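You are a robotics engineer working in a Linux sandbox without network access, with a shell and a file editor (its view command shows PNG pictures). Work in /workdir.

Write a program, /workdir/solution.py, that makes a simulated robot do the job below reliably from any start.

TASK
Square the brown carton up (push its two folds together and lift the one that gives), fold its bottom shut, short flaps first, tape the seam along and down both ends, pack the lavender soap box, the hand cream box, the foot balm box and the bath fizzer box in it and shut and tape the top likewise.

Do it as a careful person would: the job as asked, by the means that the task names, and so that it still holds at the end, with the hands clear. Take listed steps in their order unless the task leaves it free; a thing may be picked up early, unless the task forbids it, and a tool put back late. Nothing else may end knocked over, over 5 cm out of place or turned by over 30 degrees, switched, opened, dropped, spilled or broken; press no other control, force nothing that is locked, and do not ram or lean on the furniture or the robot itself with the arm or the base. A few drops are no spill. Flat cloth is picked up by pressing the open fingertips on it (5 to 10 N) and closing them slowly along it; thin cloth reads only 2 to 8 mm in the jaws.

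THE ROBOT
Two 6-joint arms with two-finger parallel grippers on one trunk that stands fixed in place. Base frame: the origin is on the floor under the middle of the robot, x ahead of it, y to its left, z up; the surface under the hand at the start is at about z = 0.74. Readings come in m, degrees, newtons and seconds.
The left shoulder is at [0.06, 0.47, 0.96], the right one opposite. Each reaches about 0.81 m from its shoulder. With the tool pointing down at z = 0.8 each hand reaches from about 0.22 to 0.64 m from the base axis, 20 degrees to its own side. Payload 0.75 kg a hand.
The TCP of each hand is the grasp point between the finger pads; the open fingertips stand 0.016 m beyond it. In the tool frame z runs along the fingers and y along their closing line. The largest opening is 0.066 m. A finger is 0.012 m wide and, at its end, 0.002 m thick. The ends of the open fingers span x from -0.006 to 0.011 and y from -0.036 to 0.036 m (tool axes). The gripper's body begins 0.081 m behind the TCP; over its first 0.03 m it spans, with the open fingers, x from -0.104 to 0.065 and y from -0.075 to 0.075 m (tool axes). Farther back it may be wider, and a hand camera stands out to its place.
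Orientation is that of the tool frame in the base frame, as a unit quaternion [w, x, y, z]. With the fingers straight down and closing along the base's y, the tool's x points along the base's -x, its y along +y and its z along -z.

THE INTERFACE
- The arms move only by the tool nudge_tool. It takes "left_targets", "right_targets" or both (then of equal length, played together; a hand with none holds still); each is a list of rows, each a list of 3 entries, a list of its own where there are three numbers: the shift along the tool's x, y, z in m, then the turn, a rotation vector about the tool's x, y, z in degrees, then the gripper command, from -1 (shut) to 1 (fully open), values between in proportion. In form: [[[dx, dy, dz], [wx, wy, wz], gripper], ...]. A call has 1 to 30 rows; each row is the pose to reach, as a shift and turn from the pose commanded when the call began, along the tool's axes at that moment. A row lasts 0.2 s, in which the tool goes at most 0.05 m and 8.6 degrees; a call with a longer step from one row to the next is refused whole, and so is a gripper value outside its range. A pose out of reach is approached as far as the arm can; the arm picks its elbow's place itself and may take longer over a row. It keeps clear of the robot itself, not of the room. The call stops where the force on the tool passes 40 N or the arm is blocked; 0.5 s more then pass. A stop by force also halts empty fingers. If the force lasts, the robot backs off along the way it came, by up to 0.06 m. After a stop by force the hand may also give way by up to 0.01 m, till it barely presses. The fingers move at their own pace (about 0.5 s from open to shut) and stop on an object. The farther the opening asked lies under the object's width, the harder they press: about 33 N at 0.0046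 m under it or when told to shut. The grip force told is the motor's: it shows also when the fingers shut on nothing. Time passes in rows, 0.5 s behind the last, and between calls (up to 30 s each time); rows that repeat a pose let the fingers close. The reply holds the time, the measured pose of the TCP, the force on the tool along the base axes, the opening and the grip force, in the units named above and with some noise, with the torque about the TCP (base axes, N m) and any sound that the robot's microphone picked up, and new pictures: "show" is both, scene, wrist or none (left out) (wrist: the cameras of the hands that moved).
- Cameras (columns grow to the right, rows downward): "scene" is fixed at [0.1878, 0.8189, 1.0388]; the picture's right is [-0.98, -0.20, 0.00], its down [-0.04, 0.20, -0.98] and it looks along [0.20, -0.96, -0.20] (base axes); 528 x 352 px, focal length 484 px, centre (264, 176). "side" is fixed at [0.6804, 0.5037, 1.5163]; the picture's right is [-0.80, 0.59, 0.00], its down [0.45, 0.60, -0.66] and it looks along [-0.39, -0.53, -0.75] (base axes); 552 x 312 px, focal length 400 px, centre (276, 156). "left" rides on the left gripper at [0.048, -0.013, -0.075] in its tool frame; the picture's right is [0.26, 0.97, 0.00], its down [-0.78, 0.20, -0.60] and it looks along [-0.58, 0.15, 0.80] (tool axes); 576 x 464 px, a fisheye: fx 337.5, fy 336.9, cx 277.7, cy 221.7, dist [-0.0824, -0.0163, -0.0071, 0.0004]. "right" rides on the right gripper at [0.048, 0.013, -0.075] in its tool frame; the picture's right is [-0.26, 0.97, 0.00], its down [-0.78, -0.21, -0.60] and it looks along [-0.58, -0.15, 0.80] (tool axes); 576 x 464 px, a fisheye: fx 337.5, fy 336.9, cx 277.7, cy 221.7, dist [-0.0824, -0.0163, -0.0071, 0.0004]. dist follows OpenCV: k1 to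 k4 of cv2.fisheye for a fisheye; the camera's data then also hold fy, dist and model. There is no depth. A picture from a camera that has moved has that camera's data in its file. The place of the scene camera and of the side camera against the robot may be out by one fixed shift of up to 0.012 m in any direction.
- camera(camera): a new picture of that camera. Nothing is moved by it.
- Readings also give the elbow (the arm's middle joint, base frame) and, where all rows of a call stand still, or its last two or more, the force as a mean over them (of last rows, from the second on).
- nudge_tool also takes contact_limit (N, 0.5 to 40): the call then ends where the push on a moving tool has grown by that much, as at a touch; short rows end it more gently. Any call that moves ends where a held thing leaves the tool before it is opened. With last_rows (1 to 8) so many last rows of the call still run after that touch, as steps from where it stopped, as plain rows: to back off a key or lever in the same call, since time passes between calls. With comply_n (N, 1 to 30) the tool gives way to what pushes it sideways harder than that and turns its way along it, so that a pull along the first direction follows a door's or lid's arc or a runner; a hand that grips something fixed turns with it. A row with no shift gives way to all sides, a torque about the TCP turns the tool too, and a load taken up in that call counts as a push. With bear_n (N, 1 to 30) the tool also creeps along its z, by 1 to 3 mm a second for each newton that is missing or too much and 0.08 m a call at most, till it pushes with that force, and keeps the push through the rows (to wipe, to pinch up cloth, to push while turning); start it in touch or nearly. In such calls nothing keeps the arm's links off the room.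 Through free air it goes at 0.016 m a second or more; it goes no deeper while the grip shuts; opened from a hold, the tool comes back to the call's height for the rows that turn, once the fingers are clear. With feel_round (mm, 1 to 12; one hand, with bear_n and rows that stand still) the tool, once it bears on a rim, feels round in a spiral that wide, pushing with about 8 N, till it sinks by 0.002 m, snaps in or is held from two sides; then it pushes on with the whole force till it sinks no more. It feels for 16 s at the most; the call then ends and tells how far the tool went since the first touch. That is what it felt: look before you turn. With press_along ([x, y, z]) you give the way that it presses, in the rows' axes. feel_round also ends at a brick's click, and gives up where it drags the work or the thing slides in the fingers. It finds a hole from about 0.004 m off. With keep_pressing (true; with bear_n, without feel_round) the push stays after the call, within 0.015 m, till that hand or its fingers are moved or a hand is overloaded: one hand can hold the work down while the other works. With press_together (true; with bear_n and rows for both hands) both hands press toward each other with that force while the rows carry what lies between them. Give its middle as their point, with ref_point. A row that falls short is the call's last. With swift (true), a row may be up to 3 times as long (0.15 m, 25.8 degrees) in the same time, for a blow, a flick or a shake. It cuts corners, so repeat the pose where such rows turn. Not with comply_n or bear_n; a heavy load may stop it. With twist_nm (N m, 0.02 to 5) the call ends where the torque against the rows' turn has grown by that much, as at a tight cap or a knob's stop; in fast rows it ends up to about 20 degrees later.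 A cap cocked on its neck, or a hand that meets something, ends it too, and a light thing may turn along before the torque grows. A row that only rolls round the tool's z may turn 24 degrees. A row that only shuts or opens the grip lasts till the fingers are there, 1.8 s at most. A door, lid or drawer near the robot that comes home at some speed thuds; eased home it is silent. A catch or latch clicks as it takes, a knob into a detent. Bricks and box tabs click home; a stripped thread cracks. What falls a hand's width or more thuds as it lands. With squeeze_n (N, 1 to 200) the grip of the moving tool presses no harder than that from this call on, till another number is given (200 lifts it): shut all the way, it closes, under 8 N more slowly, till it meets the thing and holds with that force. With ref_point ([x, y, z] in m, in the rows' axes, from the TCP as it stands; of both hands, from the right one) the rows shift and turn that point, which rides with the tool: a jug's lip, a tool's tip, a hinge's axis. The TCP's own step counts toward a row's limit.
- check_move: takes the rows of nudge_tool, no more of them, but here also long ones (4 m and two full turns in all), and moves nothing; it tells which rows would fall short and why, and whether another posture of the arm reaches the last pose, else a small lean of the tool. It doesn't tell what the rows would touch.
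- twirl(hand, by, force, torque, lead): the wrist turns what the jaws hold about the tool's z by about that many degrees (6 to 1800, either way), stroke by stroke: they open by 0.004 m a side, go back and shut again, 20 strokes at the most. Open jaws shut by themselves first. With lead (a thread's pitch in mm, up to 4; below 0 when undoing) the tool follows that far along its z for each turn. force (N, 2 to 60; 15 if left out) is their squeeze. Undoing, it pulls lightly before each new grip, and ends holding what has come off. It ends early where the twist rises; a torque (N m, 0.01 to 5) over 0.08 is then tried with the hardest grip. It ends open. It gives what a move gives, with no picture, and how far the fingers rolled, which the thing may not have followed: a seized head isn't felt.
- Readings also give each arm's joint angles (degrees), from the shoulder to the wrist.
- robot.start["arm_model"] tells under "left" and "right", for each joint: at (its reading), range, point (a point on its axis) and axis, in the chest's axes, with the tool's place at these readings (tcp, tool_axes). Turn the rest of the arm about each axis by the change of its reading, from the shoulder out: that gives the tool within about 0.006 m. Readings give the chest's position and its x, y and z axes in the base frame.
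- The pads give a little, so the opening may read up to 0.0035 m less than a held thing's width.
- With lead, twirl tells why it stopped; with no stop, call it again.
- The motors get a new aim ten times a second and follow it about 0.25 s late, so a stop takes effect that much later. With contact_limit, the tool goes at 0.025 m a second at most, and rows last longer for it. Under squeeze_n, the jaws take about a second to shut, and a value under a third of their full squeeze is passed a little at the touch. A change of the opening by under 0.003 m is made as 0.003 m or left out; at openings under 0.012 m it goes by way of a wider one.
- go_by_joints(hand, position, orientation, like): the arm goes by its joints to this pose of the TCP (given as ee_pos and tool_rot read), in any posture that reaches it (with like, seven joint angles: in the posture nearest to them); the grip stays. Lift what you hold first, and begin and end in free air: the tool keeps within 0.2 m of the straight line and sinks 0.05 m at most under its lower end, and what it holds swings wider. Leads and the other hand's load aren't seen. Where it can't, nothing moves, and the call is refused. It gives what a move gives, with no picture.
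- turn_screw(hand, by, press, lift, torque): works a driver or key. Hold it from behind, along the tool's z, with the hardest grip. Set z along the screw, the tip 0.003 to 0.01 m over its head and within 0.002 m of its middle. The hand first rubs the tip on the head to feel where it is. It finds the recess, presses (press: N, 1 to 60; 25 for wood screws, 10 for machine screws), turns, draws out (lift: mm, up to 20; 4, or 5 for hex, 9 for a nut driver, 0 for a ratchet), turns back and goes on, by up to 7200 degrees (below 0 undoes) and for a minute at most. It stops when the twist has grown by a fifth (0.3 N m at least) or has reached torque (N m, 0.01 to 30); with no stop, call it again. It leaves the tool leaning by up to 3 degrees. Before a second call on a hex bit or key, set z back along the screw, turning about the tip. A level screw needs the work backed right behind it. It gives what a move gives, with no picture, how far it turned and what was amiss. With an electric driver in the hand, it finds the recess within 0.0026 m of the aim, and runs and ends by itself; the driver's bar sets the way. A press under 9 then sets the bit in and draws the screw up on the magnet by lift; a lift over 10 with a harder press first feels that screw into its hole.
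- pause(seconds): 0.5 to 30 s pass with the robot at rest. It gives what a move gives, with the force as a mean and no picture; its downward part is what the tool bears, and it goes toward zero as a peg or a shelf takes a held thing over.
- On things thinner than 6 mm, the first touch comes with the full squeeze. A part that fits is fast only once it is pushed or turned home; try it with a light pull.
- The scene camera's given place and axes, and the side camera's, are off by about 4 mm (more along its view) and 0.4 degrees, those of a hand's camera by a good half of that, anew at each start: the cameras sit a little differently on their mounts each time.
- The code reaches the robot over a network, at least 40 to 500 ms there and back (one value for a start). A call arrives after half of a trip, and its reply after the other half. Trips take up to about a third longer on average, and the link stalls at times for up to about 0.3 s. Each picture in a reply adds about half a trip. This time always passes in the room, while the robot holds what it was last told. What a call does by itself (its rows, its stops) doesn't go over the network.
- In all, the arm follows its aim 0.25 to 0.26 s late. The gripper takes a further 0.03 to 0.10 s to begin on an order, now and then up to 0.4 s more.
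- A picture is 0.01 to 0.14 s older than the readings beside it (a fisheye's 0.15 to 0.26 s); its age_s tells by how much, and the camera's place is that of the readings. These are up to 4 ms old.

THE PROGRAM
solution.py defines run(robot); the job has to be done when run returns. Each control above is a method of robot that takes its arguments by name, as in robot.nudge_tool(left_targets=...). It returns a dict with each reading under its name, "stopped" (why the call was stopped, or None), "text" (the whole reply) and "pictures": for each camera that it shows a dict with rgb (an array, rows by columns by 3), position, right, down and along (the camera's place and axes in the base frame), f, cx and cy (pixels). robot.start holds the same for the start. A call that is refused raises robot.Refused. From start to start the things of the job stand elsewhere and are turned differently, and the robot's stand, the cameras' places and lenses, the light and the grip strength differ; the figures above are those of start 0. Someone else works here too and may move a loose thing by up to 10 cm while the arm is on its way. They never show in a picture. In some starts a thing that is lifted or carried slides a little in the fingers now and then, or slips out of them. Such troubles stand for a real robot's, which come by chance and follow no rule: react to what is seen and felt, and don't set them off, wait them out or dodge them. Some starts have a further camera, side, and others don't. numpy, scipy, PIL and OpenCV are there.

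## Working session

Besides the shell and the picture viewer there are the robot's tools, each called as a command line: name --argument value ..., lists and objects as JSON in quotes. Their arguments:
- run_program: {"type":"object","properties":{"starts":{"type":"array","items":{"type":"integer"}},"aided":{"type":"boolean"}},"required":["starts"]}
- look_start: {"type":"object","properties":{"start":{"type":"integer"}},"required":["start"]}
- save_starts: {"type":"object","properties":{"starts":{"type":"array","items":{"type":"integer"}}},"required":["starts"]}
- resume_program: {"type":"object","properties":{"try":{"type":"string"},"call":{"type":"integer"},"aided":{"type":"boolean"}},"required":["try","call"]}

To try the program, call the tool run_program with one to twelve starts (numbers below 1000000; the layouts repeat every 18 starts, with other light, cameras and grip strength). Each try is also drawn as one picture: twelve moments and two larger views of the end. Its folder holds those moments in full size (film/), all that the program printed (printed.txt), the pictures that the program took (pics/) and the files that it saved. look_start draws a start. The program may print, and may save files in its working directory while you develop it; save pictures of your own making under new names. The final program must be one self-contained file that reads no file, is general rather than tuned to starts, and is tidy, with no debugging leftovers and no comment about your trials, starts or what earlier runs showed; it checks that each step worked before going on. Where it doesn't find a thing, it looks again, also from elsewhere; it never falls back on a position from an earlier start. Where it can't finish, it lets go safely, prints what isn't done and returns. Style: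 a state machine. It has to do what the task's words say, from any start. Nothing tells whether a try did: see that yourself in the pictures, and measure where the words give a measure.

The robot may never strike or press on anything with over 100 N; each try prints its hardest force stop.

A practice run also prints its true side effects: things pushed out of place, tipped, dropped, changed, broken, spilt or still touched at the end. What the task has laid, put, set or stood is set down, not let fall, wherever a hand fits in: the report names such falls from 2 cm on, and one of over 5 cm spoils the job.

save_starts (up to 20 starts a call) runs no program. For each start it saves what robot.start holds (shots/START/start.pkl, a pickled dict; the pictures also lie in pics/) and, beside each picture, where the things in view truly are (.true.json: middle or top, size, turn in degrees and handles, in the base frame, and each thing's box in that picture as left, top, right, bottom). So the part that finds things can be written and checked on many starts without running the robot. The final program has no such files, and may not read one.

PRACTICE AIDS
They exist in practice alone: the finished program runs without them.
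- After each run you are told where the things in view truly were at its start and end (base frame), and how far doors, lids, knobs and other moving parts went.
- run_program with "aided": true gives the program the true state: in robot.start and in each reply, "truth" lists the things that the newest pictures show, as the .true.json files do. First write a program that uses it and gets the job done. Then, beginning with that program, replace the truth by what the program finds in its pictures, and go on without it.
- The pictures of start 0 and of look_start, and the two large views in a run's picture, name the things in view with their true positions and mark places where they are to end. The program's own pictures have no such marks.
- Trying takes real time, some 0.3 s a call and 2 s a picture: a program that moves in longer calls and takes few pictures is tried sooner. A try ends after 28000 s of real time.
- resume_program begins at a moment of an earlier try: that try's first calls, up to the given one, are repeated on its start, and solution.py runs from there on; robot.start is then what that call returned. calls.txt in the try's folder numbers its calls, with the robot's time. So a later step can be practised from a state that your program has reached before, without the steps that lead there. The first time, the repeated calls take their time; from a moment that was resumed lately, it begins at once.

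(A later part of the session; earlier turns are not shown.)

```bash
cd /workdir; cat src/25_space.py src/30_camera.py src/40_flat.py
```

```text
# --------------------------------------------------------------- free space

def block_points(low, high, spacing=0.025):
    """Points on the faces of a block."""
    axes = [np.linspace(a, b, 2 + int((b - a) / spacing)) for a, b in zip(low, high)]
    points = np.stack(np.meshgrid(*axes), -1).reshape(-1, 3)
    return points[np.any((points == low) | (points == high), axis=1)]


def corners_of(low, high):
    return np.array(list(product(*zip(low, high))), float)


class Block:
    """An obstacle: a block between two corners in a frame."""

    def __init__(self, frame, low, high):
        self.to_local, self.low, self.high = frame.inv(), np.array(low, float), np.array(high, float)

    def distance(self, points):
        local = self.to_local @ points
        beyond = np.maximum(self.low - local, local - self.high)
        return (np.linalg.norm(np.maximum(beyond, 0), axis=-1) + np.minimum(beyond.max(-1), 0)).min()


TABLE_TOP = Block(Pose(), (-1, -2, 0), (2, 2, TABLE))
STAND = Block(Pose(), (-0.4, -0.62, 0), (0.165, 0.62, 0.83))
HAND_BODY = np.vstack([block_points(*corners) for corners in (
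    ((-0.017, -0.075, -0.1), (0.026, 0.075, -0.072)), ((0.03, -0.022, -0.085), (0.065, 0.022, -0.065)),
    ((-0.104, -0.03, -0.125), (-0.05, 0.03, -0.083)), ((-0.035, -0.035, -0.2), (0.035, 0.035, -0.1)))])


def hand_points(opening):
    """Points on a hand with its fingers this far apart, in the tool frame."""
    finger = [(x, side * (opening / 2 + y), z)
              for t in np.linspace(0, 1, 4) for x in (-0.002 - 0.023 * t, 0.010 + 0.022 * t)
              for y in (0, 0.002 + 0.022 * t) for z in [0.016 - 0.066 * t] for side in (-1, 1)]
    return np.vstack([finger, HAND_BODY])


def limb_points(arm, q):
    """Points on the middle line of the upper arm and the forearm."""
    elbow, wrist, _ = links(arm.hand, q)
    t = np.linspace(0, 1, 8)[:, None]
    return np.vstack([SHOULDER[arm.hand] + t[3:] * (elbow - SHOULDER[arm.hand]), elbow + t * (wrist - elbow)])


class Space:
    """What one arm, with what it carries, has to keep clear of."""

    def __init__(self, arm, blocks, other=None, load=None):
        self.arm, self.blocks = arm, blocks
        self.points = hand_points(arm.opening)
        if load is not None:
            self.points = np.vstack([self.points, load])
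        self.other = other and (cKDTree(other.target @ np.vstack([hand_points(other.opening), other.load])),
                                cKDTree(limb_points(other, other.q)))

    def room(self, q):
        """The least distance to anything at these joint angles."""
        if joint_margin(q) < 6:
            return -1.0
        hand, limbs = self.arm.place(q) @ self.points, limb_points(self.arm, q)
        gaps = [min(block.distance(hand), block.distance(limbs) - 0.035) for block in self.blocks]
        gaps.append(np.hypot(*(hand[hand[:, 2] < 1.05] - SHOULDER[self.arm.hand])[:, :2].T).min(initial=1) - 0.09)
        gaps.append(np.linalg.norm(hand[::4, None] - limbs[None, :4], axis=-1).min() - 0.05)
        if self.other:
            for tree, thick in zip(self.other, (0.015, 0.05)):
                gaps += [tree.query(hand)[0].min() - thick, tree.query(limbs)[0].min() - thick - 0.035]
        return min(gaps)

    def passable(self, a, b, margins):
        """Whether the way by the joints from a to b keeps margins that may be less near its two ends."""
        count = 2 + int(np.abs(b - a).max() / 3)
        for t in sorted(np.linspace(0, 1, count), key=lambda t: abs(t - 0.5)):
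            steps = np.array([t, 1 - t]) * (count - 1)
            if self.room(a + t * (b - a)) < min(0.025, *(np.array(margins) + 0.002 * steps)):
                return False
        return True

    def route(self, goal):
        """Postures that lead to the goal, or None."""
        arm, start = self.arm, self.arm.q
        first, last = self.room(start) - 0.003, self.room(goal) - 0.003

        def raised(q, height):
            return arm.solve(arm.place(q).shifted(0, 0, height), q)

        rng = np.random.default_rng(0)
        ways = [[]] + [[raised(start, a), raised(goal, b)] for a in (0, 0.05, 0.12, 0.2) for b in (0, 0.05, 0.12, 0.2)]
        ways += [[raised(start, rng.choice([0, 0.06])), (start + goal) / 2 + rng.normal(0, 22, 6) - (0, 20, 0, 0, 0, 0),
                  raised(goal, rng.choice([0, 0.06]))] for _ in range(150)]
        for way in ways:
            if any(q is None for q in way):
                continue
            stops = [start] + [q for q in way if min(np.abs(q - start).max(), np.abs(q - goal).max()) > 0.5] + [goal]
            margins = [first] + [0.025] * (len(stops) - 2) + [last]
            if all(self.room(q) > 0.025 for q in stops[1:-1]) and all(
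                    self.passable(*stops[i:i + 2], margins[i:i + 2]) for i in range(len(stops) - 1)):
                return stops[1:]
        return None


def postures_along(arm, poses, near):
    """The joint angles through a row of poses, or None where they leave the range or come near a straight wrist."""
    track = []
    for pose in poses:
        near = arm.solve(pose, near)
        if joint_margin(near) < 6 or abs(near[4]) < 12 or near[2] < 22 or (track and np.abs(near - track[-1]).max() > 60):
            return None
        track.append(near)
    return track


def best_posture(arm, poses):
    """The posture at the first of these poses from which all of them can be run through; None if there is none."""
    q = arm.solve(poses[0])
    if q is None:
        return None
    flipped = np.r_[q[:3], wrap(q[3] + 180), -q[4], wrap(q[5] + 180)]
    tracks = [track for track in (postures_along(arm, poses, near) for near in (q, flipped)) if track]
    return min(tracks, key=lambda track: np.abs(np.array(track)[:, 3]).max())[0] if tracks else None


# ----------------------------------------------------------------- cameras

MAT_COLOUR = vec(105, 130, 118)
FINGER_CORNERS = np.array([(-0.003, 0, 0.016), (0.009, 0, 0.016), (0.009, 0.003, 0.016), (-0.003, 0.003, 0.016),
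                           (-0.024, 0.001, -0.05), (0.032, 0.003, -0.045), (0.032, 0.025, -0.045), (-0.024, 0.025, -0.05),
                           (0.02, 0.025, -0.07), (-0.017, 0.025, -0.075), (-0.017, 0.005, -0.075)])


def camera_pose(picture):
    axes = np.array([picture["right"], picture["down"], picture["along"]]).T
    return Pose(picture["position"], Rotation.from_matrix(axes).as_matrix())


def true_camera(hand, joints, mount, errors):
    """A hand camera's place, from the joints as read and the arm's errors."""
    tool = forward(hand, joints + errors[:6]).shifted(errors[6:9])
    return tool @ Pose(mount.p + errors[9:12], from_rotvec(errors[12:15]) @ mount.R)


class View:
    """A picture from a hand's fisheye camera, with the place it was taken from."""

    def __init__(self, picture, arm):
        self.focal, self.centre = vec(picture["f"], picture["fy"]), vec(picture["cx"], picture["cy"])
        self.dist = np.array(picture["dist"], float)
        self.hand, self.joints, self.mount = arm.hand, arm.read_joints(), arm.read_pose().inv() @ camera_pose(picture)
        self.pose = true_camera(arm.hand, self.joints, self.mount, arm.errors)
        self.rgb = np.asarray(picture["rgb"])
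        self.clear = self.unobstructed(arm.width)
        self.gains = arm.gains = self.white_balance(arm.gains)

    def bend(self, angle):
        t = np.minimum(angle, 1.25) ** 2
        k = self.dist
        return 1 + t * (k[0] + t * (k[1] + t * (k[2] + t * k[3])))

    def project(self, points, pose=None):
        q = (pose or self.pose).inv() @ points
        radius = np.hypot(q[..., 0], q[..., 1]) + 1e-12
        angle = np.arctan2(radius, q[..., 2])
        return self.centre + self.focal * q[..., :2] * (angle * self.bend(angle) / radius)[..., None]

    def unobstructed(self, opening):
        """1 where the picture shows the room, 0 on the fingers and outside the lens's circle."""
        mask = np.zeros(self.rgb.shape[:2], np.uint8)
        cv2.circle(mask, tuple(int(v) for v in self.centre), 305, 1, -1)
        for side in (-1, 1):
            corners = (FINGER_CORNERS + (0, opening / 2, 0)) * (1, side, 1)
            hull = cv2.convexHull(self.project(corners, self.mount).astype(np.int32))
            cv2.fillConvexPoly(mask, hull, 0)
            cv2.polylines(mask, [hull], True, 0, 26)
        mask[:2] = mask[-2:] = mask[:, :2] = mask[:, -2:] = 0
        return mask

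    def white_balance(self, gains):
        """Gains that give the green table top its usual colour; the given ones where too little of it shows."""
        pixels = cv2.blur(self.rgb, (3, 3))[::3, ::3][self.clear[::3, ::3] > 0].astype(float)
        (r, g, b), total = pixels.T, pixels.sum(1) + 30
        green = (np.abs((g - r) / total - 0.08) < 0.05) & (np.abs((g - b) / total - 0.02) < 0.05) & (total > 170)
        return MAT_COLOUR / np.median(pixels[green], axis=0) if green.sum() > 1500 else gains

    def colours(self):
        return cv2.GaussianBlur(self.rgb.astype(np.float32), (0, 0), 0.8) * self.gains.astype(np.float32)

    def evidence(self, test):
        """A picture of how well each pixel passes a colour test, from -1 to 1; 0 where the room is hidden."""
        colours = self.colours()
        r, g, b = (colours / (colours.sum(2, keepdims=True) + 30)).transpose(2, 0, 1)
        return np.clip(test(r, g, b), -1, 1).astype(np.float32) * self.clear

    def sample(self, image, points, pose=None):
        """An image's values at a grid of points in the room."""
        pixels = self.project(points, pose).astype(np.float32)
        return cv2.remap(image, pixels[..., 0], pixels[..., 1], cv2.INTER_LINEAR)

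    def shows(self, pixels):
        return map_coordinates(self.clear, [pixels[..., 1], pixels[..., 0]], order=0) > 0


def is_mat(r, g, b):
    return np.minimum((g - r - 0.032) / 0.03, (0.16 - (g - r)) / 0.03)


def is_not_mat(r, g, b):
    return -is_mat(r, g, b)


def is_card(r, g, b):
    return np.minimum((2 * r - g - b - 0.05) / 0.13, (g - b - 0.02) / 0.04)


def is_red(r, g, b):
    return np.minimum((r - 2 * g + b - 0.08) / 0.1, (r - b - 0.06) / 0.06)


def is_grey(r, g, b):
    return np.minimum(is_not_mat(r, g, b), np.minimum(0.05 - (r - b), r + g + b - 0.88) / 0.03)


# ---------------------------------------------------------------- outlines

def plan_grid(frame, reach, step, height):
    """Points of a level square grid in a frame; rows follow y, columns x."""
    axis = np.arange(-round(reach / step), round(reach / step) + 1) * step
    x, y = np.meshgrid(axis, axis)
    return frame @ np.stack([x, y, np.full_like(x, height)], -1)


def match_plan(evidence, grid, parts, yaws):
    """Where on the table convex parts, seen from above, best fit evidence laid out on a grid. Returns (place, score)."""
    step = grid[0, 1, 0] - grid[0, 0, 0]
    half = int(np.linalg.norm(np.vstack(parts)[:, :2], axis=1).max() / step) + 6
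    best = (None, -np.inf)
    for yaw in yaws:
        inside = np.zeros((2 * half + 1,) * 2, np.uint8)
        for part in parts:
            corners = 8 * (half + (part @ rot_z(yaw).T)[:, :2] / step)
            cv2.fillConvexPoly(inside, cv2.convexHull(np.round(corners).astype(np.int32)), 1, shift=3)
        band = np.ones((9, 9), np.uint8)
        kernel = 2.0 * inside - 0.5 * cv2.erode(inside, band) - cv2.dilate(inside, band)
        score = cv2.filter2D(evidence, -1, kernel / np.abs(kernel).sum(), borderType=cv2.BORDER_CONSTANT)
        if score.max() > best[1]:
            best = (on_table(*grid[np.unravel_index(score.argmax(), score.shape)][:2], yaw), score.max())
    return best


def find_edges(view, image, pixels, normal, span, least):
    """The strongest fall of an image along each normal, within span pixels, and which of them are clear edges."""
    steps = np.arange(-span, span + 0.01, 0.5)
    lines = pixels[:, None] + steps[None, :, None] * normal[:, None]
    values = map_coordinates(image, [lines[..., 1], lines[..., 0]], order=1)
    seen = view.shows(lines)
    fall = (values[:, :-4] - values[:, 4:]) * (seen[:, :-4] & seen[:, 4:])
    best = (fall * (1 - 0.3 * np.abs(steps[2:-2]) / span)).argmax(1)
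    inner, rows = np.clip(best, 1, fall.shape[1] - 2), np.arange(len(pixels))
    a, b, c = (fall[rows, inner + k] for k in (-1, 0, 1))
    offset = steps[inner + 2] + 0.5 * np.clip(0.5 * (a - c) / np.minimum(a - 2 * b + c, -1e-6), -1, 1)
    return pixels + offset[:, None] * normal, (best == inner) & (b > least)


def outline(view, parts):
    """Points on the outline of convex parts in a view, as weights of their corners, with their pixels and normals."""
    corners = np.vstack(parts)
    ahead = unit(corners.mean(0) - view.pose.p)
    across = unit(np.cross(view.pose.R[:, 1], ahead))
    local = (corners - view.pose.p) @ np.array([across, np.cross(ahead, across), ahead]).T
    flat = local[:, :2] / np.maximum(local[:, 2:], 0.005)
    firsts = np.cumsum([0] + [len(part) for part in parts])
    hulls = [a + cv2.convexHull(flat[a:b].astype(np.float32), returnPoints=False).ravel() for a, b in zip(firsts, firsts[1:])]
    sides = [(hull, np.roll(hull, -1), unit((flat[np.roll(hull, -1)] - flat[hull])[:, ::-1] * (1, -1) + 1e-12)) for hull in hulls]
    ends, shares = [], []
    for i, j, outward in (side for hull in sides for side in zip(*hull)):
        count = int(np.linalg.norm(corners[j] - corners[i]) / 0.006 + 0.7)
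        t = (np.arange(count)[:, None] + 0.5) / max(count, 1)
        between = local[i] + t * (local[j] - local[i])
        beside = between[:, :2] / np.maximum(between[:, 2:], 0.005) + 0.008 * outward
        free = np.all([((beside[:, None] - flat[a]) * n).sum(2).max(1) > 0 for a, _, n in sides], axis=0)
        ends += [(i, j)] * free.sum()
        shares += list(t[free])
    first, last = np.eye(len(corners))[np.reshape(ends, (-1, 2)).astype(int).T]
    weights = first + np.reshape(shares, (-1, 1)) * (last - first)
    pixels = view.project(weights @ corners)
    normal = unit(view.project((weights + 0.01 * (last - first)) @ corners) - pixels)[:, ::-1] * (1, -1)
    seen = view.shows(pixels)
    return weights[seen], pixels[seen], normal[seen]


def fit_outline(views, test, model, spread, spans=(22, 14, 9, 5, 4, 3)):
    """Fit model(x), a list of convex parts, to the edges of a colour. x starts at 0 and is expected within `spread`.

    Returns x, the share of the outline in view that lies on an edge, and the number of points that do."""
    images, x = [view.evidence(test) for view in views], np.zeros(len(spread))

    def misfit(x):
        corners = np.vstack(model(x * spread))
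        return np.concatenate([((view.project(weights @ corners) - found) * normal).sum(1)
                               for view, weights, found, normal in edges] + [x])

    for span in spans:
        edges, count = [], 0
        for view, image in zip(views, images):
            weights, pixels, normal = outline(view, model(x * spread))
            found, used = find_edges(view, image, pixels, normal, span, 0.45)
            edges.append((view, weights[used], found[used], normal[used]))
            count += len(pixels)
        x = least_squares(misfit, x, loss="cauchy", f_scale=span / 4, max_nfev=10, diff_step=None).x
    fits = (np.abs(misfit(x)[:-len(x)]) < 2).sum()
    return x * spread, fits / max(count, 1), fits


def moved(place, x, y, yaw):
    """A place on the table, shifted and turned about itself."""
    return Pose(place.p + (x, y, 0), rot_z(yaw) @ place.R)


# --------------------------------------------------------- the flat carton
# Its frame lies on the table under the middle of the front wall, which faces down. x runs from the near fold
# (front wall to left wall) to the far fold (right wall to back wall); the bottom flaps lie toward -y.

LENGTH, WIDTH, FLAP, BOARD = 0.2, 0.14, 0.07, 0.0035
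NEAR_FOLD, FAR_FOLD, FLAT_TOP = -0.1, 0.239, 0.0125
FLAT_MIDDLE = vec(0.0695, 0, FLAT_TOP)
FLAT_BLOCK = ((NEAR_FOLD, -0.121, 0), (FAR_FOLD, 0.121, FLAT_TOP))


def flat_edges():
    """Points on the upper layer's edges, their outward normals, and which of them lie on the slots."""
    lines = [((-0.1, -0.042), (-0.1, 0.042), (-1, 0), False), ((0.239, -0.046), (0.239, 0.046), (1, 0), False)]
    for s in (1, -1):
        lines += [((-0.09, s * 0.1175), (0.03, s * 0.1175), (0, s), False),
                  ((0.048, s * 0.121), (0.23, s * 0.121), (0, s), False),
                  ((-0.097, s * 0.056), (-0.097, s * 0.112), (-1, 0), False),
                  ((0.236, s * 0.056), (0.236, s * 0.115), (1, 0), False),
                  ((0.0364, s * 0.056), (0.0364, s * 0.112), (1, 0), True),
                  ((0.0418, s * 0.056), (0.0418, s * 0.115), (-1, 0), True)]
    points, outward, slot = [], [], []
    for a, b, normal, is_slot in lines:
        for x, y in np.linspace(a, b, int(np.hypot(b[0] - a[0], b[1] - a[1]) / 0.006)):
            points.append((x, y, np.interp(x, (-0.1, 0.039), (0.0075, FLAT_TOP))))
            outward.append((*normal, 0))
            slot.append(is_slot)
    return np.array(points), np.array(outward, float), np.array(slot)


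def spot_flat(view, near=(0.4, -0.2), reach=0.42):
    """The flat carton's rough place, in either of its two senses, and how well it shows."""
    grid = plan_grid(on_table(*near[:2], 0), reach, 0.005, FLAT_TOP)
    place, score = match_plan(view.sample(view.evidence(is_card), grid), grid,
                              [corners_of(*FLAT_BLOCK) - FLAT_MIDDLE], range(-180, 0, 3))
    return place @ Pose((-FLAT_MIDDLE[0], 0, 0)), score


def camera_over_flat(view, guess):
    """Fit the camera to the flat carton's edges. Returns its pose in the carton's frame and the edge points that fit."""
    points, outward, slot = flat_edges()
    image, start, x = view.colours()[..., 0], guess.inv() @ view.pose, np.zeros(6)

    def pose(x):
        return Pose(start.p + x[3:], from_rotvec(x[:3]) @ start.R)

    def misfit(x):
        across = ((view.project(points[used], pose(x)) - found[used]) * normal[used]).sum(1)
        return np.r_[across, x[:3] / 6, x[3:] / 0.03]

    for span in (20, 14, 8, 8, 4, 3, 3):
        pixels = view.project(points, pose(x))
        normal = unit(view.project(points + 0.001 * outward @ rot_z(-90), pose(x)) - pixels)[:, ::-1] * (-1, 1)
        found, used = find_edges(view, image, pixels, normal, span, 12)
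        used &= ~slot | (span < 6)
        x = least_squares(misfit, x, loss="soft_l1", f_scale=span / 8, max_nfev=12).x
    fits = np.zeros(len(points), bool)
    fits[used] = np.abs(misfit(x)[:-6]) < 1.2
    return pose(x), fits


def sight_flat(view, near):
    """The camera's pose in the flat carton's frame, or None where the picture doesn't show enough of it."""
    _, outward, slot = flat_edges()
    guess = spot_flat(view, near @ FLAT_MIDDLE, 0.31)[0]
    seen = [camera_over_flat(view, place) for place in (guess, guess @ Pose((2 * FLAT_MIDDLE[0], 0, 0), rot_z(180)))]
    pose, fits = max(seen, key=lambda s: s[1].sum() + 3 * s[1][slot].sum())
    sides = [(fits & ~slot & (outward @ n > 0.5)).sum() for n in ((1, 0, 0), (-1, 0, 0), (0, 1, 0), (0, -1, 0))]
    return pose if fits.sum() > 85 and fits[slot].sum() > 8 and sorted(sides)[1] > 6 else None


# ---------------------------------------------------------------- the tray
# Its frame lies on the table under its middle, x along its length.

TRAY_FLOOR = 0.004
TRAY_BLOCK = ((-0.145, -0.095, 0), (0.145, 0.095, 0.012))
TRAY_SHAPE = np.array([(sx * (x + 0.012 * c), sy * (y + 0.012 * s), z)
                       for x, y, z in ((0.133, 0.083, 0.0105), (0.126, 0.076, 0))
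                       for c, s in map(cos_sin, (0, 45, 90)) for sx in (-1, 1) for sy in (-1, 1)])


def spot_tray(view, near=(0.42, 0.2), reach=0.4):
    """The tray's rough place and how well it shows."""
    grid = plan_grid(on_table(*near[:2], 0), reach, 0.005, 0.008)
    return match_plan(view.sample(view.evidence(is_grey), grid), grid, [TRAY_SHAPE], range(0, 180, 3))


def sight_tray(view, near):
    """The camera's pose in the tray's frame, or None where the picture doesn't show enough of it."""
    guess = spot_tray(view, near.p, 0.28)[0]
    guess = guess @ Pose(R=rot_z(180 * (abs(wrap(guess.yaw - near.yaw)) > 90)))

    def place(x):
        return guess @ Pose(x[:3], from_rotvec(x[3:]))

    x, share, count = fit_outline([view], is_not_mat, lambda x: [place(x) @ TRAY_SHAPE], vec(0.03, 0.03, 0.03, 6, 6, 6))
    return place(x).inv() @ view.pose if share > 0.62 and count > 85 else None
```

```bash
cd /workdir; cat src/50_views.py src/65_gun.py src/80_job.py; sed -n '/ERROR_SPREAD/,$p' /tmp/src_ctx6/40_flat.py; cat dev/lab.py; cat tmp/build.sh tmp/out.sh tmp/use.sh
```

```text
# Points that bound a hand, in its tool frame.
HAND_OUTLINE = np.array([(x, y, z) for x, ys, z in (
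    (0.003, (-0.037, 0.037), 0.016), (-0.025, (-0.058, 0.058), -0.05), (0.032, (-0.058, 0.058), -0.05),
    (-0.017, (-0.075, 0.075), -0.08), (0.026, (-0.075, 0.075), -0.08), (0.065, (-0.03, 0.03), -0.065),
    (-0.104, (-0.035, 0.035), -0.083), (-0.104, (-0.035, 0.035), -0.125), (0.035, (-0.04, 0.04), -0.2),
    (-0.035, (-0.04, 0.04), -0.2)) for y in ys])


def in_free_air(arm, q, floor=TABLE + 0.09):
    """Whether the hand is well above the low things, in front of the leaflet and clear of the robot's stand."""
    x, y, z = (arm.place(q) @ HAND_OUTLINE).T
    across = y if arm.hand == "right" else -y
    return (joint_margin(q) > 8 and z.min() > floor and (x - 0.5 * (z - 0.83)).max() < 0.56
            and not np.any((x < 0.21) & (z < 0.92)) and x.min() > 0.1 and across.max() < 0.22)


def free_between(arm, a, b):
    return all(in_free_air(arm, a + (b - a) * t) for t in np.linspace(0, 1, 12)[1:])


def viewing_postures(arm, view, flat, count, rng):
    """Postures, drawn at random, from which the hand's camera sees most of the flat carton."""
    edges, found = flat @ flat_edges()[0][::6], []
    for _ in range(60 * count):
        R = aim(rng.uniform(-180, 180), rng.uniform(0, 80), rng.uniform(-180, 180))
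        sight = R @ view.mount.R[:, 2]
        if sight[2] > -0.6:
            continue
        pose = placed(view.mount.p, R, flat @ FLAT_MIDDLE - sight * rng.uniform(0.2, 0.34) + rng.uniform(-0.03, 0.03, 3))
        q = arm.solve(pose)
        if q is None or q[2] < 35 or not 20 < q[4] < 112 or abs(q[3]) > 85 or not in_free_air(arm, q):
            continue
        column, row = view.project(edges, pose @ view.mount).T
        if map_coordinates(view.clear, [row, column], order=0).mean() > 0.62:
            found.append(q)
            if len(found) == count:
                break
    return found


def telling_tour(arm, view, postures, count):
    """Those of the postures that tell most about the arm's errors, in an order that can be travelled."""
    def slopes(q):
        exact = true_camera(arm.hand, q, view.mount, np.zeros(15))
        off = [true_camera(arm.hand, q, view.mount, e) @ exact.inv() for e in 0.01 * np.diag(ERROR_SPREAD)]
        middle = exact @ vec(0, 0, 0.27)
        return 100 * np.array([np.r_[(o @ middle - middle) / 0.0008, to_rotvec(o.R) / 0.2] for o in off])

    gains = [s @ s.T for s in map(slopes, postures)]
    known, last, tour = np.eye(15), arm.q, []
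    for _ in range(count):
        worth = [np.linalg.slogdet(known + g)[1] - np.abs(q - last).max() / 300 for g, q in zip(gains, postures)]
        best = next((i for i in np.argsort(worth)[::-1] if free_between(arm, last, postures[i])), None)
        if best is None:
            break
        known, last = known + gains.pop(best), postures.pop(best)
        tour.append(last)
    return tour


def fit_with_shove(sightings):
    """Fit the errors; where they don't fit, allow for the carton having been moved once between two sightings."""
    fit = fit_errors([(view, camera, 0) for view, camera in sightings])
    if np.sort(fit[2])[-2] > 8 or fit[2][-1] > 8:
        seen = [true_camera(v.hand, v.joints, v.mount, np.zeros(15)) @ camera.inv() for v, camera in sightings]
        jumps = [np.linalg.norm(a @ FLAT_MIDDLE - b @ FLAT_MIDDLE) + 0.1 * np.radians(abs(wrap(a.yaw - b.yaw)))
                 for a, b in zip(seen, seen[1:])]
        for cut in np.argsort(jumps)[::-1][:4]:
            other = fit_errors([(view, camera, int(i > cut)) for i, (view, camera) in enumerate(sightings)])
            if np.minimum(other[2], 20).sum() < 0.75 * np.minimum(fit[2], 20).sum():
                fit = other
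    errors, places, misfit = fit
    return errors, places[max(places)], misfit


# ------------------------------------------------------------ the tape gun
# Its frame lies on the table under its middle, x from the handle to the roller. It is taken by the handle from above;
# when lifted it swivels in the fingers by a fixed angle. Upright, its weight twists it a little in the jaws.

ROLLER, ROLLER_RADIUS = vec(0.1415, -0.0505, 0.029), 0.012
GUN_WEIGHT, GUN_MIDDLE, GUN_HANDLE, HANDLE_WIDTH = 4.5, vec(0.02, 0, 0.029), vec(-0.05, -0.018, 0.029), 0.022
GUN_PARTS = [((-0.154, -0.03, 0.01), (-0.03, -0.007, 0.048)), ((-0.02, -0.047, 0), (0.09, 0.063, 0.058)),
             ((0.09, -0.063, 0), (0.154, -0.025, 0.058))]
GUN_GRASP = placed(vec(0.003, 0, -0.009), aim(0), vec(-0.058, -0.018, 0.029))
GUN_HOLD = Pose((-0.057, -0.018, 0.012), rot_y(-28)) @ Pose((0.057, 0.018, -0.012)) @ GUN_GRASP
GUN_LOAD = GUN_HOLD.inv() @ np.vstack([block_points(*part, 0.03) for part in GUN_PARTS])
END_WALL, SEAM = 0.1035 + ROLLER_RADIUS, 0.0035 + ROLLER_RADIUS


def gun_hand(rim, x, z, lean):
    """The tool pose that sets the roller at x, z in the rim's frame, the gun leaning forward by so much."""
    upright = np.array([[1.0, 0, 0], [0, 0, 1], [0, -1, 0]])
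    gun = rim @ placed(ROLLER, upright @ rot_z(90 + lean), (x, 0, z))
    return gun @ Pose(GUN_HANDLE, rot_z(7.5 * cos_sin(lean)[1])) @ Pose(-GUN_HANDLE) @ GUN_HOLD


class Stroke:
    """Leads the gun's roller along the seam through stations (x, z, lean, push along x, push along z)."""

    def __init__(self, rig, rim, station):
        self.rig, self.arm, self.rim = rig, rig.right, rim
        self.roller, self.middle = GUN_HOLD.inv() @ ROLLER, GUN_HOLD.inv() @ GUN_MIDDLE
        self.station, self.extra = np.array(station, float), np.zeros(3)
        self.q = self.arm.solve(gun_hand(rim, *station[:3]), self.arm.q)
        self.heard = ""

    def posture(self, station):
        """Joint angles that put the roller in place and, near a straight wrist, give up a little of the gun's bearing."""
        wanted, last = gun_hand(self.rim, *station[:3]), self.q

        def misfit(q):
            tool = self.arm.place(q)
            return np.r_[(tool @ self.roller - wanted @ self.roller) / 0.0003, to_rotvec(wanted.R.T @ tool.R) / 3,
                         (q - last) / vec(30, 30, 30, 2.5, 30, 30)]

        self.q = least_squares(misfit, last).x
        push = self.rim.R @ (vec(station[3], 0, station[4]) + self.extra)
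        return self.q + self.arm.give(self.q, vec(0, 0, GUN_WEIGHT), self.middle) + self.arm.give(self.q, push, self.roller)

    def run(self, *stations, speed=0.025):
        track = []
        for station in map(np.array, stations):
            step = np.abs(station - self.station)
            count = int(np.ceil(max(np.hypot(*step[:2]) / speed / ROW_TIME, step[2] / 12 / ROW_TIME, step[3:].max() / 2, 1)))
            track += [self.posture(self.station + (station - self.station) * (i + 1) / count) for i in range(count)]
            self.station = station.astype(float)
        stopped = self.rig.play({"right": [(q, SHUT) for q in track + track[-1:]]})
        self.heard += " ".join(re.findall(r"heard: .*", self.arm.reply["text"]))
        if stopped:
            raise Trouble(f"the tape gun was stopped: {stopped}")

    def error(self):
        """From where the roller is to where it should be, in the rim's frame."""
        return self.rim.R.T @ (gun_hand(self.rim, *self.station[:3]) @ self.roller - self.arm.pose @ self.roller)

    def correct(self, free, within=0.004):
        """Push against whatever holds the roller off its station along the free axes."""
        for _ in range(4):
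            error = self.error() * free
            if np.abs(error).max() < within:
                return
            stiffness = self.rim.R.T @ self.arm.stiffness(self.roller) @ self.rim.R
            self.extra = np.clip(self.extra + 0.7 * (stiffness @ error) * free, -8, 8)
            self.run(self.station)


# ----------------------------------------------------------------- the job

OTHER = {"left": "right", "right": "left"}
PARKED = {"left": Pose((0.30, 0.42, 1.06), aim(0)), "right": Pose((0.30, -0.45, 1.06), aim(0))}


class Job(Rig):
    """The state machine. Each state is a method that returns the name of the next one."""

    def __init__(self, robot):
        super().__init__(robot)
        self.flat = None
        self.things = {}

    def step(self, state):
        print(state.replace("_", " "))
        return getattr(self, state)()

    def blocks(self, *without):
        return [TABLE_TOP, STAND] + [block for name, blocks in self.things.items() if name not in without for block in blocks]

    def space(self, hand, *without):
        return Space(self.arms[hand], self.blocks(*without), self.arms[OTHER[hand]], self.arms[hand].load)

    def go(self, hand, poses, *without):
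        """Bring a hand round all obstacles to the first of these poses, in a posture that reaches the others too."""
        poses = poses if isinstance(poses, list) else [poses]
        goal = best_posture(self.arms[hand], poses)
        route = goal is not None and self.space(hand, *without).route(goal)
        if not route:
            raise Trouble(f"the {hand} hand finds no way to {np.round(poses[0].p, 3)}")
        if self.swing(hand, route + [goal]):
            raise Trouble(f"the {hand} hand met something on its way")

    def calibrate(self):
        """Look at the flat carton from many postures to learn how far the motors' readings are out."""
        rng, sightings = np.random.default_rng(0), []
        self.move(left=PARKED["left"], right=Pose((0.27, -0.2, 1.07), aim(0, -15)), speed=0.2)
        view = self.look("right")
        self.flat = flat_guesses(view)[0]
        for hand in ("right", "left"):
            arm = self.arms[hand]
            if hand == "left":
                view = self.look("left")
            for q in telling_tour(arm, view, viewing_postures(arm, view, self.flat, 70, rng), 9):
                self.swing(hand, [q, q, q])
                view = self.look(hand)
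                camera = sight_flat(view, self.flat @ FLAT_MIDDLE)
                if camera is not None:
                    sightings.append((view, camera))
            self.swing(hand, [arm.solve(arm.target.shifted(0, 0, 0.0), arm.q), arm.solve(PARKED[hand])])
        errors, self.flat, misfit = fit_with_shove(sightings)
        print(len(sightings), np.round(misfit, 1))
        for hand, arm in self.arms.items():
            arm.q = arm.q + errors[hand][:6] - arm.errors[:6]
            arm.errors = errors[hand]
        return "square"
ERROR_SPREAD = vec(0.6, 0.6, 0.6, 4, 4, 4, 0.015, 0.015, 0.015, 0.003, 0.003, 0.003, 0.3, 0.3, 0.3)
USUAL_POSTURE = {"left": vec(-50, 25, 85, 0, 70, -50), "right": vec(35, 20, 95, 0, 65, 35)}


def fit_errors(sightings):
    """Both arms' errors from (view, camera in the carton's frame, number of the carton's place).

    Returns the errors by hand, the carton's places and each sighting's misfit."""
    numbers = sorted({n for _, _, n in sightings})

    def unpack(x):
        errors = {hand: x[15 * i:15 * i + 15] * ERROR_SPREAD for i, hand in enumerate(HANDS)}
        return errors, {n: on_table(*x[30 + 3 * i:33 + 3 * i] * (0.01, 0.01, 1)) for i, n in enumerate(numbers)}

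    def misfit(x):
        errors, places = unpack(x)
        rows = []
        for view, camera, n in sightings:
            told = places[n].inv() @ true_camera(view.hand, view.joints, view.mount, errors[view.hand])
            off = told @ camera.inv()
            rows += [(off @ FLAT_MIDDLE - FLAT_MIDDLE) / 0.0008, to_rotvec(off.R) / 0.2]
        for hand, q in USUAL_POSTURE.items():
            rows.append((forward(hand, q + errors[hand][:6]).p + errors[hand][6:9] - forward(hand, q).p) / 0.005)
        return np.concatenate(rows + [x[:30]])

    first = [next(view.pose @ camera.inv() for view, camera, k in sightings if k == n) for n in numbers]
    x = np.r_[np.zeros(30), np.ravel([(*100 * place.p[:2], place.yaw) for place in first])]
    for loss in ("linear", "soft_l1"):
        x = least_squares(misfit, x, loss=loss, f_scale=2.0, max_nfev=8).x
    return *unpack(x), np.linalg.norm(misfit(x)[:6 * len(sightings)].reshape(-1, 6), axis=1)
"""dev harness: call counting, truth log, snapshots for resume_program"""
import pickle, builtins, os, time
import numpy as np
import sol
from sol import *
from PIL import Image
np.set_printoptions(precision=3,suppress=True,linewidth=170)
def log(*a):
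    with open('log.txt','a') as f: builtins.print(*a,file=f)
class Tap:
    def __init__(s,robot):
        s._r=robot; s.start=robot.start; s.Refused=robot.Refused; s.n=0; s.truth={}; s.fresh=set(); s.last=robot.start; s.verbose=True
        s.take(robot.start)
    def take(s,r):
        if r.get('pictures') and 'truth' in r:
            s.truth.update({t['name']:t for t in r['truth']}); s.fresh={t['name'] for t in r['truth']}
        if 'right_ee_pos' in r: s.last=r
    def __getattr__(s,name):
        f=getattr(s._r,name)
        def g(**kw):
            s.n+=1
            try: r=f(**kw)
            except s.Refused as e:
                log('   REFUSED',s.n,name,e); raise
            s.take(r)
            if name!='camera' and getattr(s,'job',None) and not r.get('stopped'):
                with open('rec.txt','a') as f_:
                    for h,a in s.job.arms.items():
                        old=a.reply; a.reply=r; qr=a.read_joints(); a.reply=old; qs=inverse(h,a.sent,qr)
                        if qs is not None: builtins.print(s.n,int(h=='right'),*np.round(np.r_[qs,qr,r[h+'_ft_force'],r[h+'_ft_torque']],3),file=f_)
            if name!='camera':
                extra=[l for l in r['text'].split('\n') if l.strip() and not l.startswith(('time','left_','right_','chest','left joints allow','right joints allow','stops so far'))]
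                if extra and s.verbose: log('   !',s.n,' | '.join(extra)[:330])
            return r
        return g
def key(r): return '/workdir/snaps/%.1f_%s.pkl'%(r['time'],'_'.join('%.3f'%x for x in list(r['right_ee_pos'])+list(r['left_ee_pos'])))
def nearest(r):
    import glob
    me=np.r_[r['time']*.002,r['right_ee_pos'],r['left_ee_pos']]
    def d(f):
        v=np.array([float(x) for x in os.path.basename(f)[:-4].split('_')]); v[0]*=.002
        return round(np.abs(v-me).max()/.0015),-os.path.getmtime(f)
    f=min(glob.glob('/workdir/snaps/*.pkl'),key=d); assert d(f)[0]<3,(f,d(f)); return f
def snap(job,label):
    tap=job.robot; job.wait(0.5); job.robot=None
    for a in job.arms.values(): a.reply={k:v for k,v in a.reply.items() if k not in('pictures','truth')}
    pickle.dump((job,label,tap.n,tap.truth),open(key(tap.last),'wb')); job.robot=tap
    log('SNAP',label,'call',tap.n,'t',tap.last['time'])
def begin(robot):
    tap=Tap(robot); sol.print=lambda *a:log('>>',*a)
    if robot.start.get('time',0)>0:
        job,label,tap.n,tr=pickle.load(open(nearest(robot.start),'rb')); tap.truth={**tr,**tap.truth}; job.robot=tap
        for a in job.arms.values(): a.reply=robot.start
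        log('resumed',label,tap.n); tap.job=job; return job,label
    tap.job=Job(tap); return tap.job,None
def st(job,tag=''):
    log('#%d t=%.1f %s'%(job.robot.n,job.robot.last['time'],tag),*['%s e%s %.1f° F%s w%.1f'%(h[0],np.round((a.pose.p-a.target.p)*1e3,1),a.pose.gap(a.target)[1],np.round(a.force,1),a.width*1e3) for h,a in job.arms.items()])
def pic(job,cam,name=None):
    p=job.robot.camera(camera=cam)['pictures'][cam]
    Image.fromarray(p['rgb']).save('v_%03d_%s.png'%(job.robot.n,name or cam)); return p
def carton(job,cams=('side',),tag=''):
    fr=set(); tap=job.robot
    for c in cams: pic(job,c,c+('_'+tag if tag else '')); fr|=tap.fresh
    t=tap.truth; c=t.get('brown carton',{})
    log('   carton#%d'%tap.n,tag,'' if 'brown carton' in fr else 'STALE',c.get('centre'),c.get('yaw'),c.get('tilt'),' '.join('%s=%d'%(''.join(w[0] for w in n.split()[2:]),t[n]['now']) for n in sorted(fr) if 'now' in t[n]))
def keep(view,name):
    Image.fromarray(view.rgb).save('v_%s.png'%name); pickle.dump(view,open('v_%s.pkl'%name,'wb'))
def true_flat(job):
    i=job.robot.truth['brown carton inside']
    return on_table(*i['top'][:2],i['yaw'])@Pose((0,.045,0))
def steps(job,state,until=None):
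    """run the state machine with a snapshot before each state"""
    first=True
    while state is not None and state!=until:
        if not first: snap(job,state)
        first=False; t0=time.process_time()
        state=job.step(state); log('   cpu %.1f'%(time.process_time()-t0))
    if state is not None: snap(job,state)
    return state
def truth_things(job,off=(-.003,-.008,0)):
    t=job.robot.truth; job.things={}
    for a in job.arms.values():
        if not hasattr(a,'load'): a.load=np.zeros((0,3))
    for n,x in t.items():
        if 'size' in x and 'centre' in x and 'brown' not in n:
            fr=Pose(np.array(x['centre'])+off,rot_z(x['yaw'])); h=np.array(x['size'])/2
            if 'leaflet' in n:
                job.things[n]=[Block(fr@Pose((0,-h[1],-h[2]),rot_x(-32)),(-h[0],0,0),(h[0],.2,.32))]
            else: job.things[n]=[Block(fr,-h,h)]
def truth_box(job,off=(-.003,-.008,0),cams=('scene','side'),expect=None):
    """pose of the squared carton from the truth"""
    if expect is not None and type(job.robot._r).__name__=='Fake': return expect
    seen={}
    for c in cams:
        pic(job,c); seen.update({n:job.robot.truth[n] for n in job.robot.fresh})
    P={n[13:] or 'front wall':np.array(x['centre'])+off for n,x in seen.items() if n.startswith('brown') and 'centre' in x}
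    M={'front wall':(0,.0717,0),'back wall':(0,-.0717,0),'left wall':(-.1017,0,0),'right wall':(.1017,0,0)}
    A=[M[n] for n in M if n in P]; B=[P[n] for n in M if n in P]
    for w in ('front','back','left','right'):
        for e,sg in (('top',1),('bottom',-1)):
            n='brown carton %s %s flap'%(w,e)
            if n in seen and 'pivot' in seen[n]:
                m=np.array(M[w+' wall']); A.append(m*(.07/.0717 if w in('front','back') else .1/.1017)+(0,0,sg*(.0505 if w in('front','back') else .047))); B.append(np.array(seen[n]['pivot'])+off)
    A,B=np.array(A),np.array(B); R=Rotation.align_vectors(B-B.mean(0),A-A.mean(0))[0].as_matrix(); box=Pose(B.mean(0)-R@A.mean(0),R)
    log('   box#%d'%job.robot.n,box.p,'yaw %.1f'%box.yaw,'up',box.R[2],'rms %.1f'%(1e3*np.std(box@A-B)),' '.join('%s=%d'%(''.join(w[0] for w in n.split()[2:]),x['now']) for n,x in sorted(seen.items()) if 'now' in x))
    return box
#!/bin/bash
cd /workdir; cat src/*.py > dev/sol.py
#!/bin/bash
# out.sh cols scale [glob]: newest run's log and montage
d=$(ls -d /workdir/runs/* | sort | tail -1); cut -c1-${W:-190} $d/log.txt; python3 /workdir/tmp/mont.py /workdir/tmp/a.png $1 $2 $d/${3:-v_*.png}
#!/bin/bash
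printf "import sys\nsys.dont_write_bytecode=True\nsys.path.insert(0,'/workdir/dev')\nfrom $1 import run\n" > /workdir/solution.py
```

```bash
cd /workdir/dev; for f in e11 e12 e14 e18; do echo "#### $f"; cat $f.py; done
```

```text
#### e11
from lab import *
END=vec(.004,0,.016)
def run(robot):
    s,label=begin(robot); truth_things(s)
    F=s.flat; y=F.yaw; s.things['carton']=[Block(F,(-.1,-.121,0),(.24,.121,.013))]
    RL=aim(y,41,-90); RR=aim(y+180,36,0); PL=vec(.004,np.sign(RL[2,1])*.002,.016); PR=vec(-.002,0,.016)
    L=lambda x,z,f=(0,0,0):s.left.pushing(placed(PL,RL,F@vec(x,0,z)),F.R@vec(*f))
    Rr=lambda x,z,f=(0,0,0):s.right.pushing(placed(PR,RR,F@vec(x,0,z)),F.R@vec(*f))
    tipR=lambda:F.inv()@(s.right.pose@PR); tipL=lambda:F.inv()@(s.left.pose@PL)
    def S(tag,look=True):
        st(s,tag); log('    tips',tipL()*1e3,tipR()*1e3,'span %.1f'%(1e3*np.linalg.norm(tipR()-tipL())))
        if look: carton(s,('scene',),tag)
    s.grip('left',SHUT,1)
    s.go('left',L(-.107,.03)); s.go('right',Rr(.246,.03)); s.settle('left','right')
    s.move(left=L(-.107,.0025,(0,0,-4)),right=Rr(.246,.007,(0,0,-7)),speed=.025); S('down',False)
    s.move(left=L(-.090,.0025,(10,0,-4)),right=Rr(.246,.007,(-3,0,-7)),speed=.02); S('touch'); pic(s,'right')
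    a=tipL()[0]; b=tipR()[0]
    for f,z in ((9,.025),(13,.03),(17,.03),(21,.03),(25,.03)):
        s.move(left=L(a,.0025,(max(f*.7,10),0,-5)),right=Rr(b-.001,z,(-f,0,-.08*f)),speed=.03,hold=1); S('f%d'%f)
        if s.robot.truth['brown carton left wall']['now']>6: break
        if tipR()[0]-tipL()[0]<.325: return
    else: return
    def arc(th,f):
        c,sn=cos_sin(th); B=vec(.2+.14*c,0,.14*sn); u=unit(B)
        return Rr(a+.2+.14*c,.0035+.14*sn,-f*u)
    for th in (25,45,65,90):
        s.move(left=L(a,.0025,(f*.5,0,-4)),right=arc(th,f),speed=.04); S('th%d'%th)
    pic(s,'right')
    snap(s,'popped')
#### e12
from lab import *
END=vec(.004,0,.016)
def grasp_pose(box,side,roll,raise_,offset,gap):
    """hand at the end wall; side -1 = left wall. roll about box x (0: bracket toward box -y)"""
    R0=np.array([[0,1,0],[0,0,-side],[-side,0,0]],float).T   # tool x, y, z in box frame
    R=rot_x(roll)@R0@rot_y(raise_)
    return box@placed(END,R,vec(side*(.1035+.006*abs(cos_sin(raise_)[1])+gap),*offset))
def run(robot):
    s,label=begin(robot); truth_things(s)
    F=s.flat; y=F.yaw
    RL=aim(y,41,-90); RR=aim(y+180,36,0); PL=vec(.004,np.sign(RL[2,1])*.002,.016); PR=vec(-.002,0,.016)
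    tipR=lambda:F.inv()@(s.right.pose@PR); tipL=lambda:F.inv()@(s.left.pose@PL)
    Rr=lambda x,z,f=(0,0,0):s.right.pushing(placed(PR,RR,F@vec(x,0,z)),F.R@vec(*f))
    def S(tag,look=True):
        st(s,tag); log('    tips',tipL()*1e3,tipR()*1e3)
        if look: carton(s,('scene',),tag)
    a=tipL()[0]
    def arc(th,fx,fz):
        c,sn=cos_sin(th); return Rr(a+.2+.14*c,.0045+.14*sn,(-fx,0,-fz))
    s.move(right=[arc(t,2,1) for t in (75,60,45,33)]+[arc(33,0,0).shifted(F.R@vec(.03,0,.05))],left=placed(PL,RL,F@vec(a,0,-.003)),speed=.06); S('sprung')
    RV=aim(y+180,22,90); PV=vec(.004,np.sign(RV[2,1])*.034,.016); PR=PV; RR=RV
    def cage(th,fx,fz,back=0,up=0):
        c,sn=cos_sin(th); ahead=np.interp(th,(68,90,135),(.071,.058,.034))
        return s.right.pushing(placed(PV,RV,F@vec(a+.2+.14*c-ahead+back,0,.007+.14*sn+up)),F.R@vec(-fx,0,-fz))
    s.move(right=cage(40,0,0,.025,.05)); s.move(right=cage(40,0,0,.02,.005),speed=.06); S('caged')
    s.move(left=s.left.pushing(placed(PL,RL,F@vec(a,0,.0025)),F.R@vec(5,0,-4)),right=[cage(t,7,3) for t in (45,58,70,82)]+[cage(94,8,5),cage(94,7,18)],speed=.06); S('94')
    s.move(left=[placed(PL,RL,F@vec(a-d,0,z)) for d,z in ((.02,.015),(.06,.09),(.17,.25))],speed=.15); S('alone')
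    mid=tipR()[0]; side=tipR()[1]
    def round_(th,fx,fz):
        c,sn=cos_sin(th); return s.right.pushing(placed(PV,RV,F@vec(mid+.14*c,side,.007+.14*sn)),F.R@vec(-fx,0,-fz))
    s.move(right=[round_(100,5,18),round_(112,3,16)],speed=.05); S('112')
    for k in range(3):
        th=180-np.degrees(np.arcsin(min(1,(tipR()[2]-.007)/.14))); log('felt',th)
        if th>132: break
        if th>104: mid=tipR()[0]-.14*cos_sin(th)[0]
        s.move(right=[round_(t,1,12) for t in np.linspace(max(th,112),136,4)[1:]],speed=.05); S('135')
    s.wait(4); mid=tipR()[0]-.14*cos_sin(th)[0]
    s.move(right=[round_(t,0,2) for t in (125,112,100,88)]+[round_(86,0,0).shifted(0,0,.06)],speed=.05)
    s.box=truth_box(s); snap(s,'turn')
    if abs(s.robot.truth['brown carton left wall']['now']-90)>12: return
    box=s.box; s.things['carton']=[Block(box,(-.104,-.074,-.121),(.104,.074,.121))]
    off=(-.012,0)
    def hands(b,gap,f=0): return [s.arms[h].pushing(grasp_pose(b,sd,40,35,off,gap),-sd*f*b.R[:,0]) for h,sd in zip(HANDS,(-1,1))]
    def turned(a,lift):
        R=rot_z(wrap(-88-box.yaw)*a/90)@box.R@rot_x(-a); c=np.array([(0,y,z) for y in (-.0735,.0735) for z in (-.121,.121)])@R.T
        return Pose((*(box.p[:2]+(vec(.39,-.08)-box.p[:2])*a/90),TABLE-c[:,2].min()+lift),R)
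    log('ends up',(box.R@rot_x(-90))[2])
    way=[turned(a,.025) for a in range(0,91,10)]+[turned(90,-.002)]
    for i,h in enumerate(HANDS): s.go(h,[hands(box,.03)[i]]+[hands(b,0)[i] for b in way])
    s.settle('left','right'); s.move(*hands(box,0,6),speed=.03,hold=1); st(s,'squeezed'); pic(s,'scene')
    s.move(*[[hands(b,0,6)[i] for b in way[:6]] for i in (0,1)],speed=.06,turn=20); st(s,'half'); truth_box(s,cams=('scene',))
    s.move(*[[hands(b,0,6)[i] for b in way[6:]] for i in (0,1)],speed=.06,turn=20); st(s,'down'); truth_box(s,cams=('scene',))
    s.move(*hands(way[-1],.04),speed=.04); s.box=truth_box(s); snap(s,'flaps')
#### e14
from lab import *
def pinch_pose(box,a,depth=0.0,x=0.):
    c,sn=cos_sin(a); z=vec(-sn,0,c); xx=vec(c,0,sn)
    return box@Pose((x,-.0717,-.111+depth),np.array([xx,np.cross(z,xx),z]).T)
def run(robot):
    s,label=begin(robot); truth_things(s)
    box=s.box; s.things['carton']=[Block(box,(-.104,-.074,-.121),(.104,.074,.121))]
    s.grip('left',OPEN,1)
    T=lambda d,z,f=0:s.right.pushing(placed(FINGERTIP,aim(box.yaw+180,20,90),box@vec(0.03,-.0735-z,d)),vec(0,0,-f))
    s.go('right',T(0,.03)); s.settle('right'); s.move(right=T(0,0,7),speed=.03); st(s,'on top')
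    s.move(right=T(-.03,0,7),speed=.03); st(s,'dragged'); s.move(right=T(-.03,.05)); box=truth_box(s)
    s.things['carton']=[Block(box,(-.104,-.074,-.121),(.104,.074,.121))]
    hold=box.inv()@pinch_pose(box,32)
    def turned(a,lift):
        R=rot_z(wrap(-90-box.yaw)*a/90)@box.R@rot_x(-a); c=np.array([(0,y,z) for y in (-.0735,.0735) for z in (-.121,.121)])@R.T
        return Pose((*(box.p[:2]+(vec(.38,-.10)-box.p[:2])*a/90),TABLE-c[:,2].min()+lift),R)
    way=[turned(a,.015) for a in range(10,91,10)]+[turned(90,-.002)]
    s.grip('right',.04,1)
    s.go('right',[box@hold@Pose((0,0,-.05)),box@hold]+[b@hold for b in way]); s.settle('right'); log(s.right.q)
    s.move(right=box@hold,speed=.05); s.settle('right'); pic(s,'right'); s.grip('right',SHUT,4); st(s,'pinched')
    for part in (way[:3],way[3:6],way[6:9],way[9:]):
        s.move(right=[b@hold for b in part],speed=.08,turn=25); st(s); t=truth_box(s,cams=('scene',)); b=part[-1]
        log('    off',(b.inv()@t).p*1e3,to_rotvec((b.inv()@t).R),s.right.q)
    s.grip('right',.04,3); s.move(right=s.right.target@Pose((0,0,-.06)),speed=.06); s.box=truth_box(s); snap(s,'flaps')
#### e18
from lab import *
from e15 import upframe
from e14 import pinch_pose
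def gun_hold():
    grasp=placed(vec(0.003,0,-.009),aim(0,0),vec(-.058,-.018,.029))
    pivot=Pose((-.057,-.018,.012))
    return grasp, pivot@Pose(R=rot_y(-28))@pivot.inv()@grasp
def run(robot):
    s,label=begin(robot); truth_things(s)
    box=s.box; s.things['carton']=[Block(box,(-.104,-.074,-.121),(.104,.074,.121))]
    s.move(left=s.left.target.shifted(-.02,.15,.05),right=s.right.target.shifted(0,0,.05),opening=.04)
    hold=box.inv()@pinch_pose(box,15)
    way=[Pose(box.p+(vec(.37,-.05,box.p[2])-box.p)*t+(0,0,.008*(0<t<1)),rot_z(wrap(-180-box.yaw)*t)@box.R) for t in np.linspace(0,1,7)]
    s.go('right',[box@hold@Pose((0,0,-.04)),box@hold]+[b@hold for b in way]); s.settle('right')
    s.move(right=box@hold,speed=.05); s.grip('right',SHUT,4); s.move(right=[b@hold for b in way],speed=.08,turn=25,hold=1)
    s.grip('right',.04,3); s.move(right=s.right.target@Pose((0,0,-.06)),speed=.06); box=truth_box(s,expect=way[-1])
    s.things['carton']=[Block(box,(-.104,-.074,-.121),(.104,.074,.121))]
    U=upframe(box); y=U.yaw
    def long_(h,th,r,out=0.,f=0):
        sd=-1 if h=='left' else 1; c,sn=cos_sin(th)
        return s.arms[h].pushing(placed(FINGERTIP,aim(y-sd*90,42,0),U@vec(0,sd*(.07-r*sn+(.008+out)*c),r*c+(.0075+out)*sn)),-f*U.R@vec(0,sd*c,sn))
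    def both(way,**k): s.move(*[[long_(h,*w) for w in way] for h in HANDS],**k)
    for h in HANDS: s.grip(h,SHUT,1); s.go(h,[long_(h,0,.055,.03),long_(h,90,.045)]); log(h,s.arms[h].q)
    s.settle(*HANDS)
    def T(tag): st(s,tag); truth_box(s,cams=('scene','side'))
    both([(0,.055),(15,.055,0,2),(35,.055,0,3)],speed=.04); T('35')
    both([(60,.05,0,5),(90,.045,0,8)],speed=.05); T('90')
    both([(90,.045,0,16)],speed=.05); s.wait(10); T('hard')
    both([(60,.05),(30,.055),(10,.06,.02)],speed=.06); s.move(*[s.arms[h].target.shifted(0,.05*sd,.06) for h,sd in zip(HANDS,(1,-1))]); T('back')
    s.box=truth_box(s); snap(s,'tape')
```

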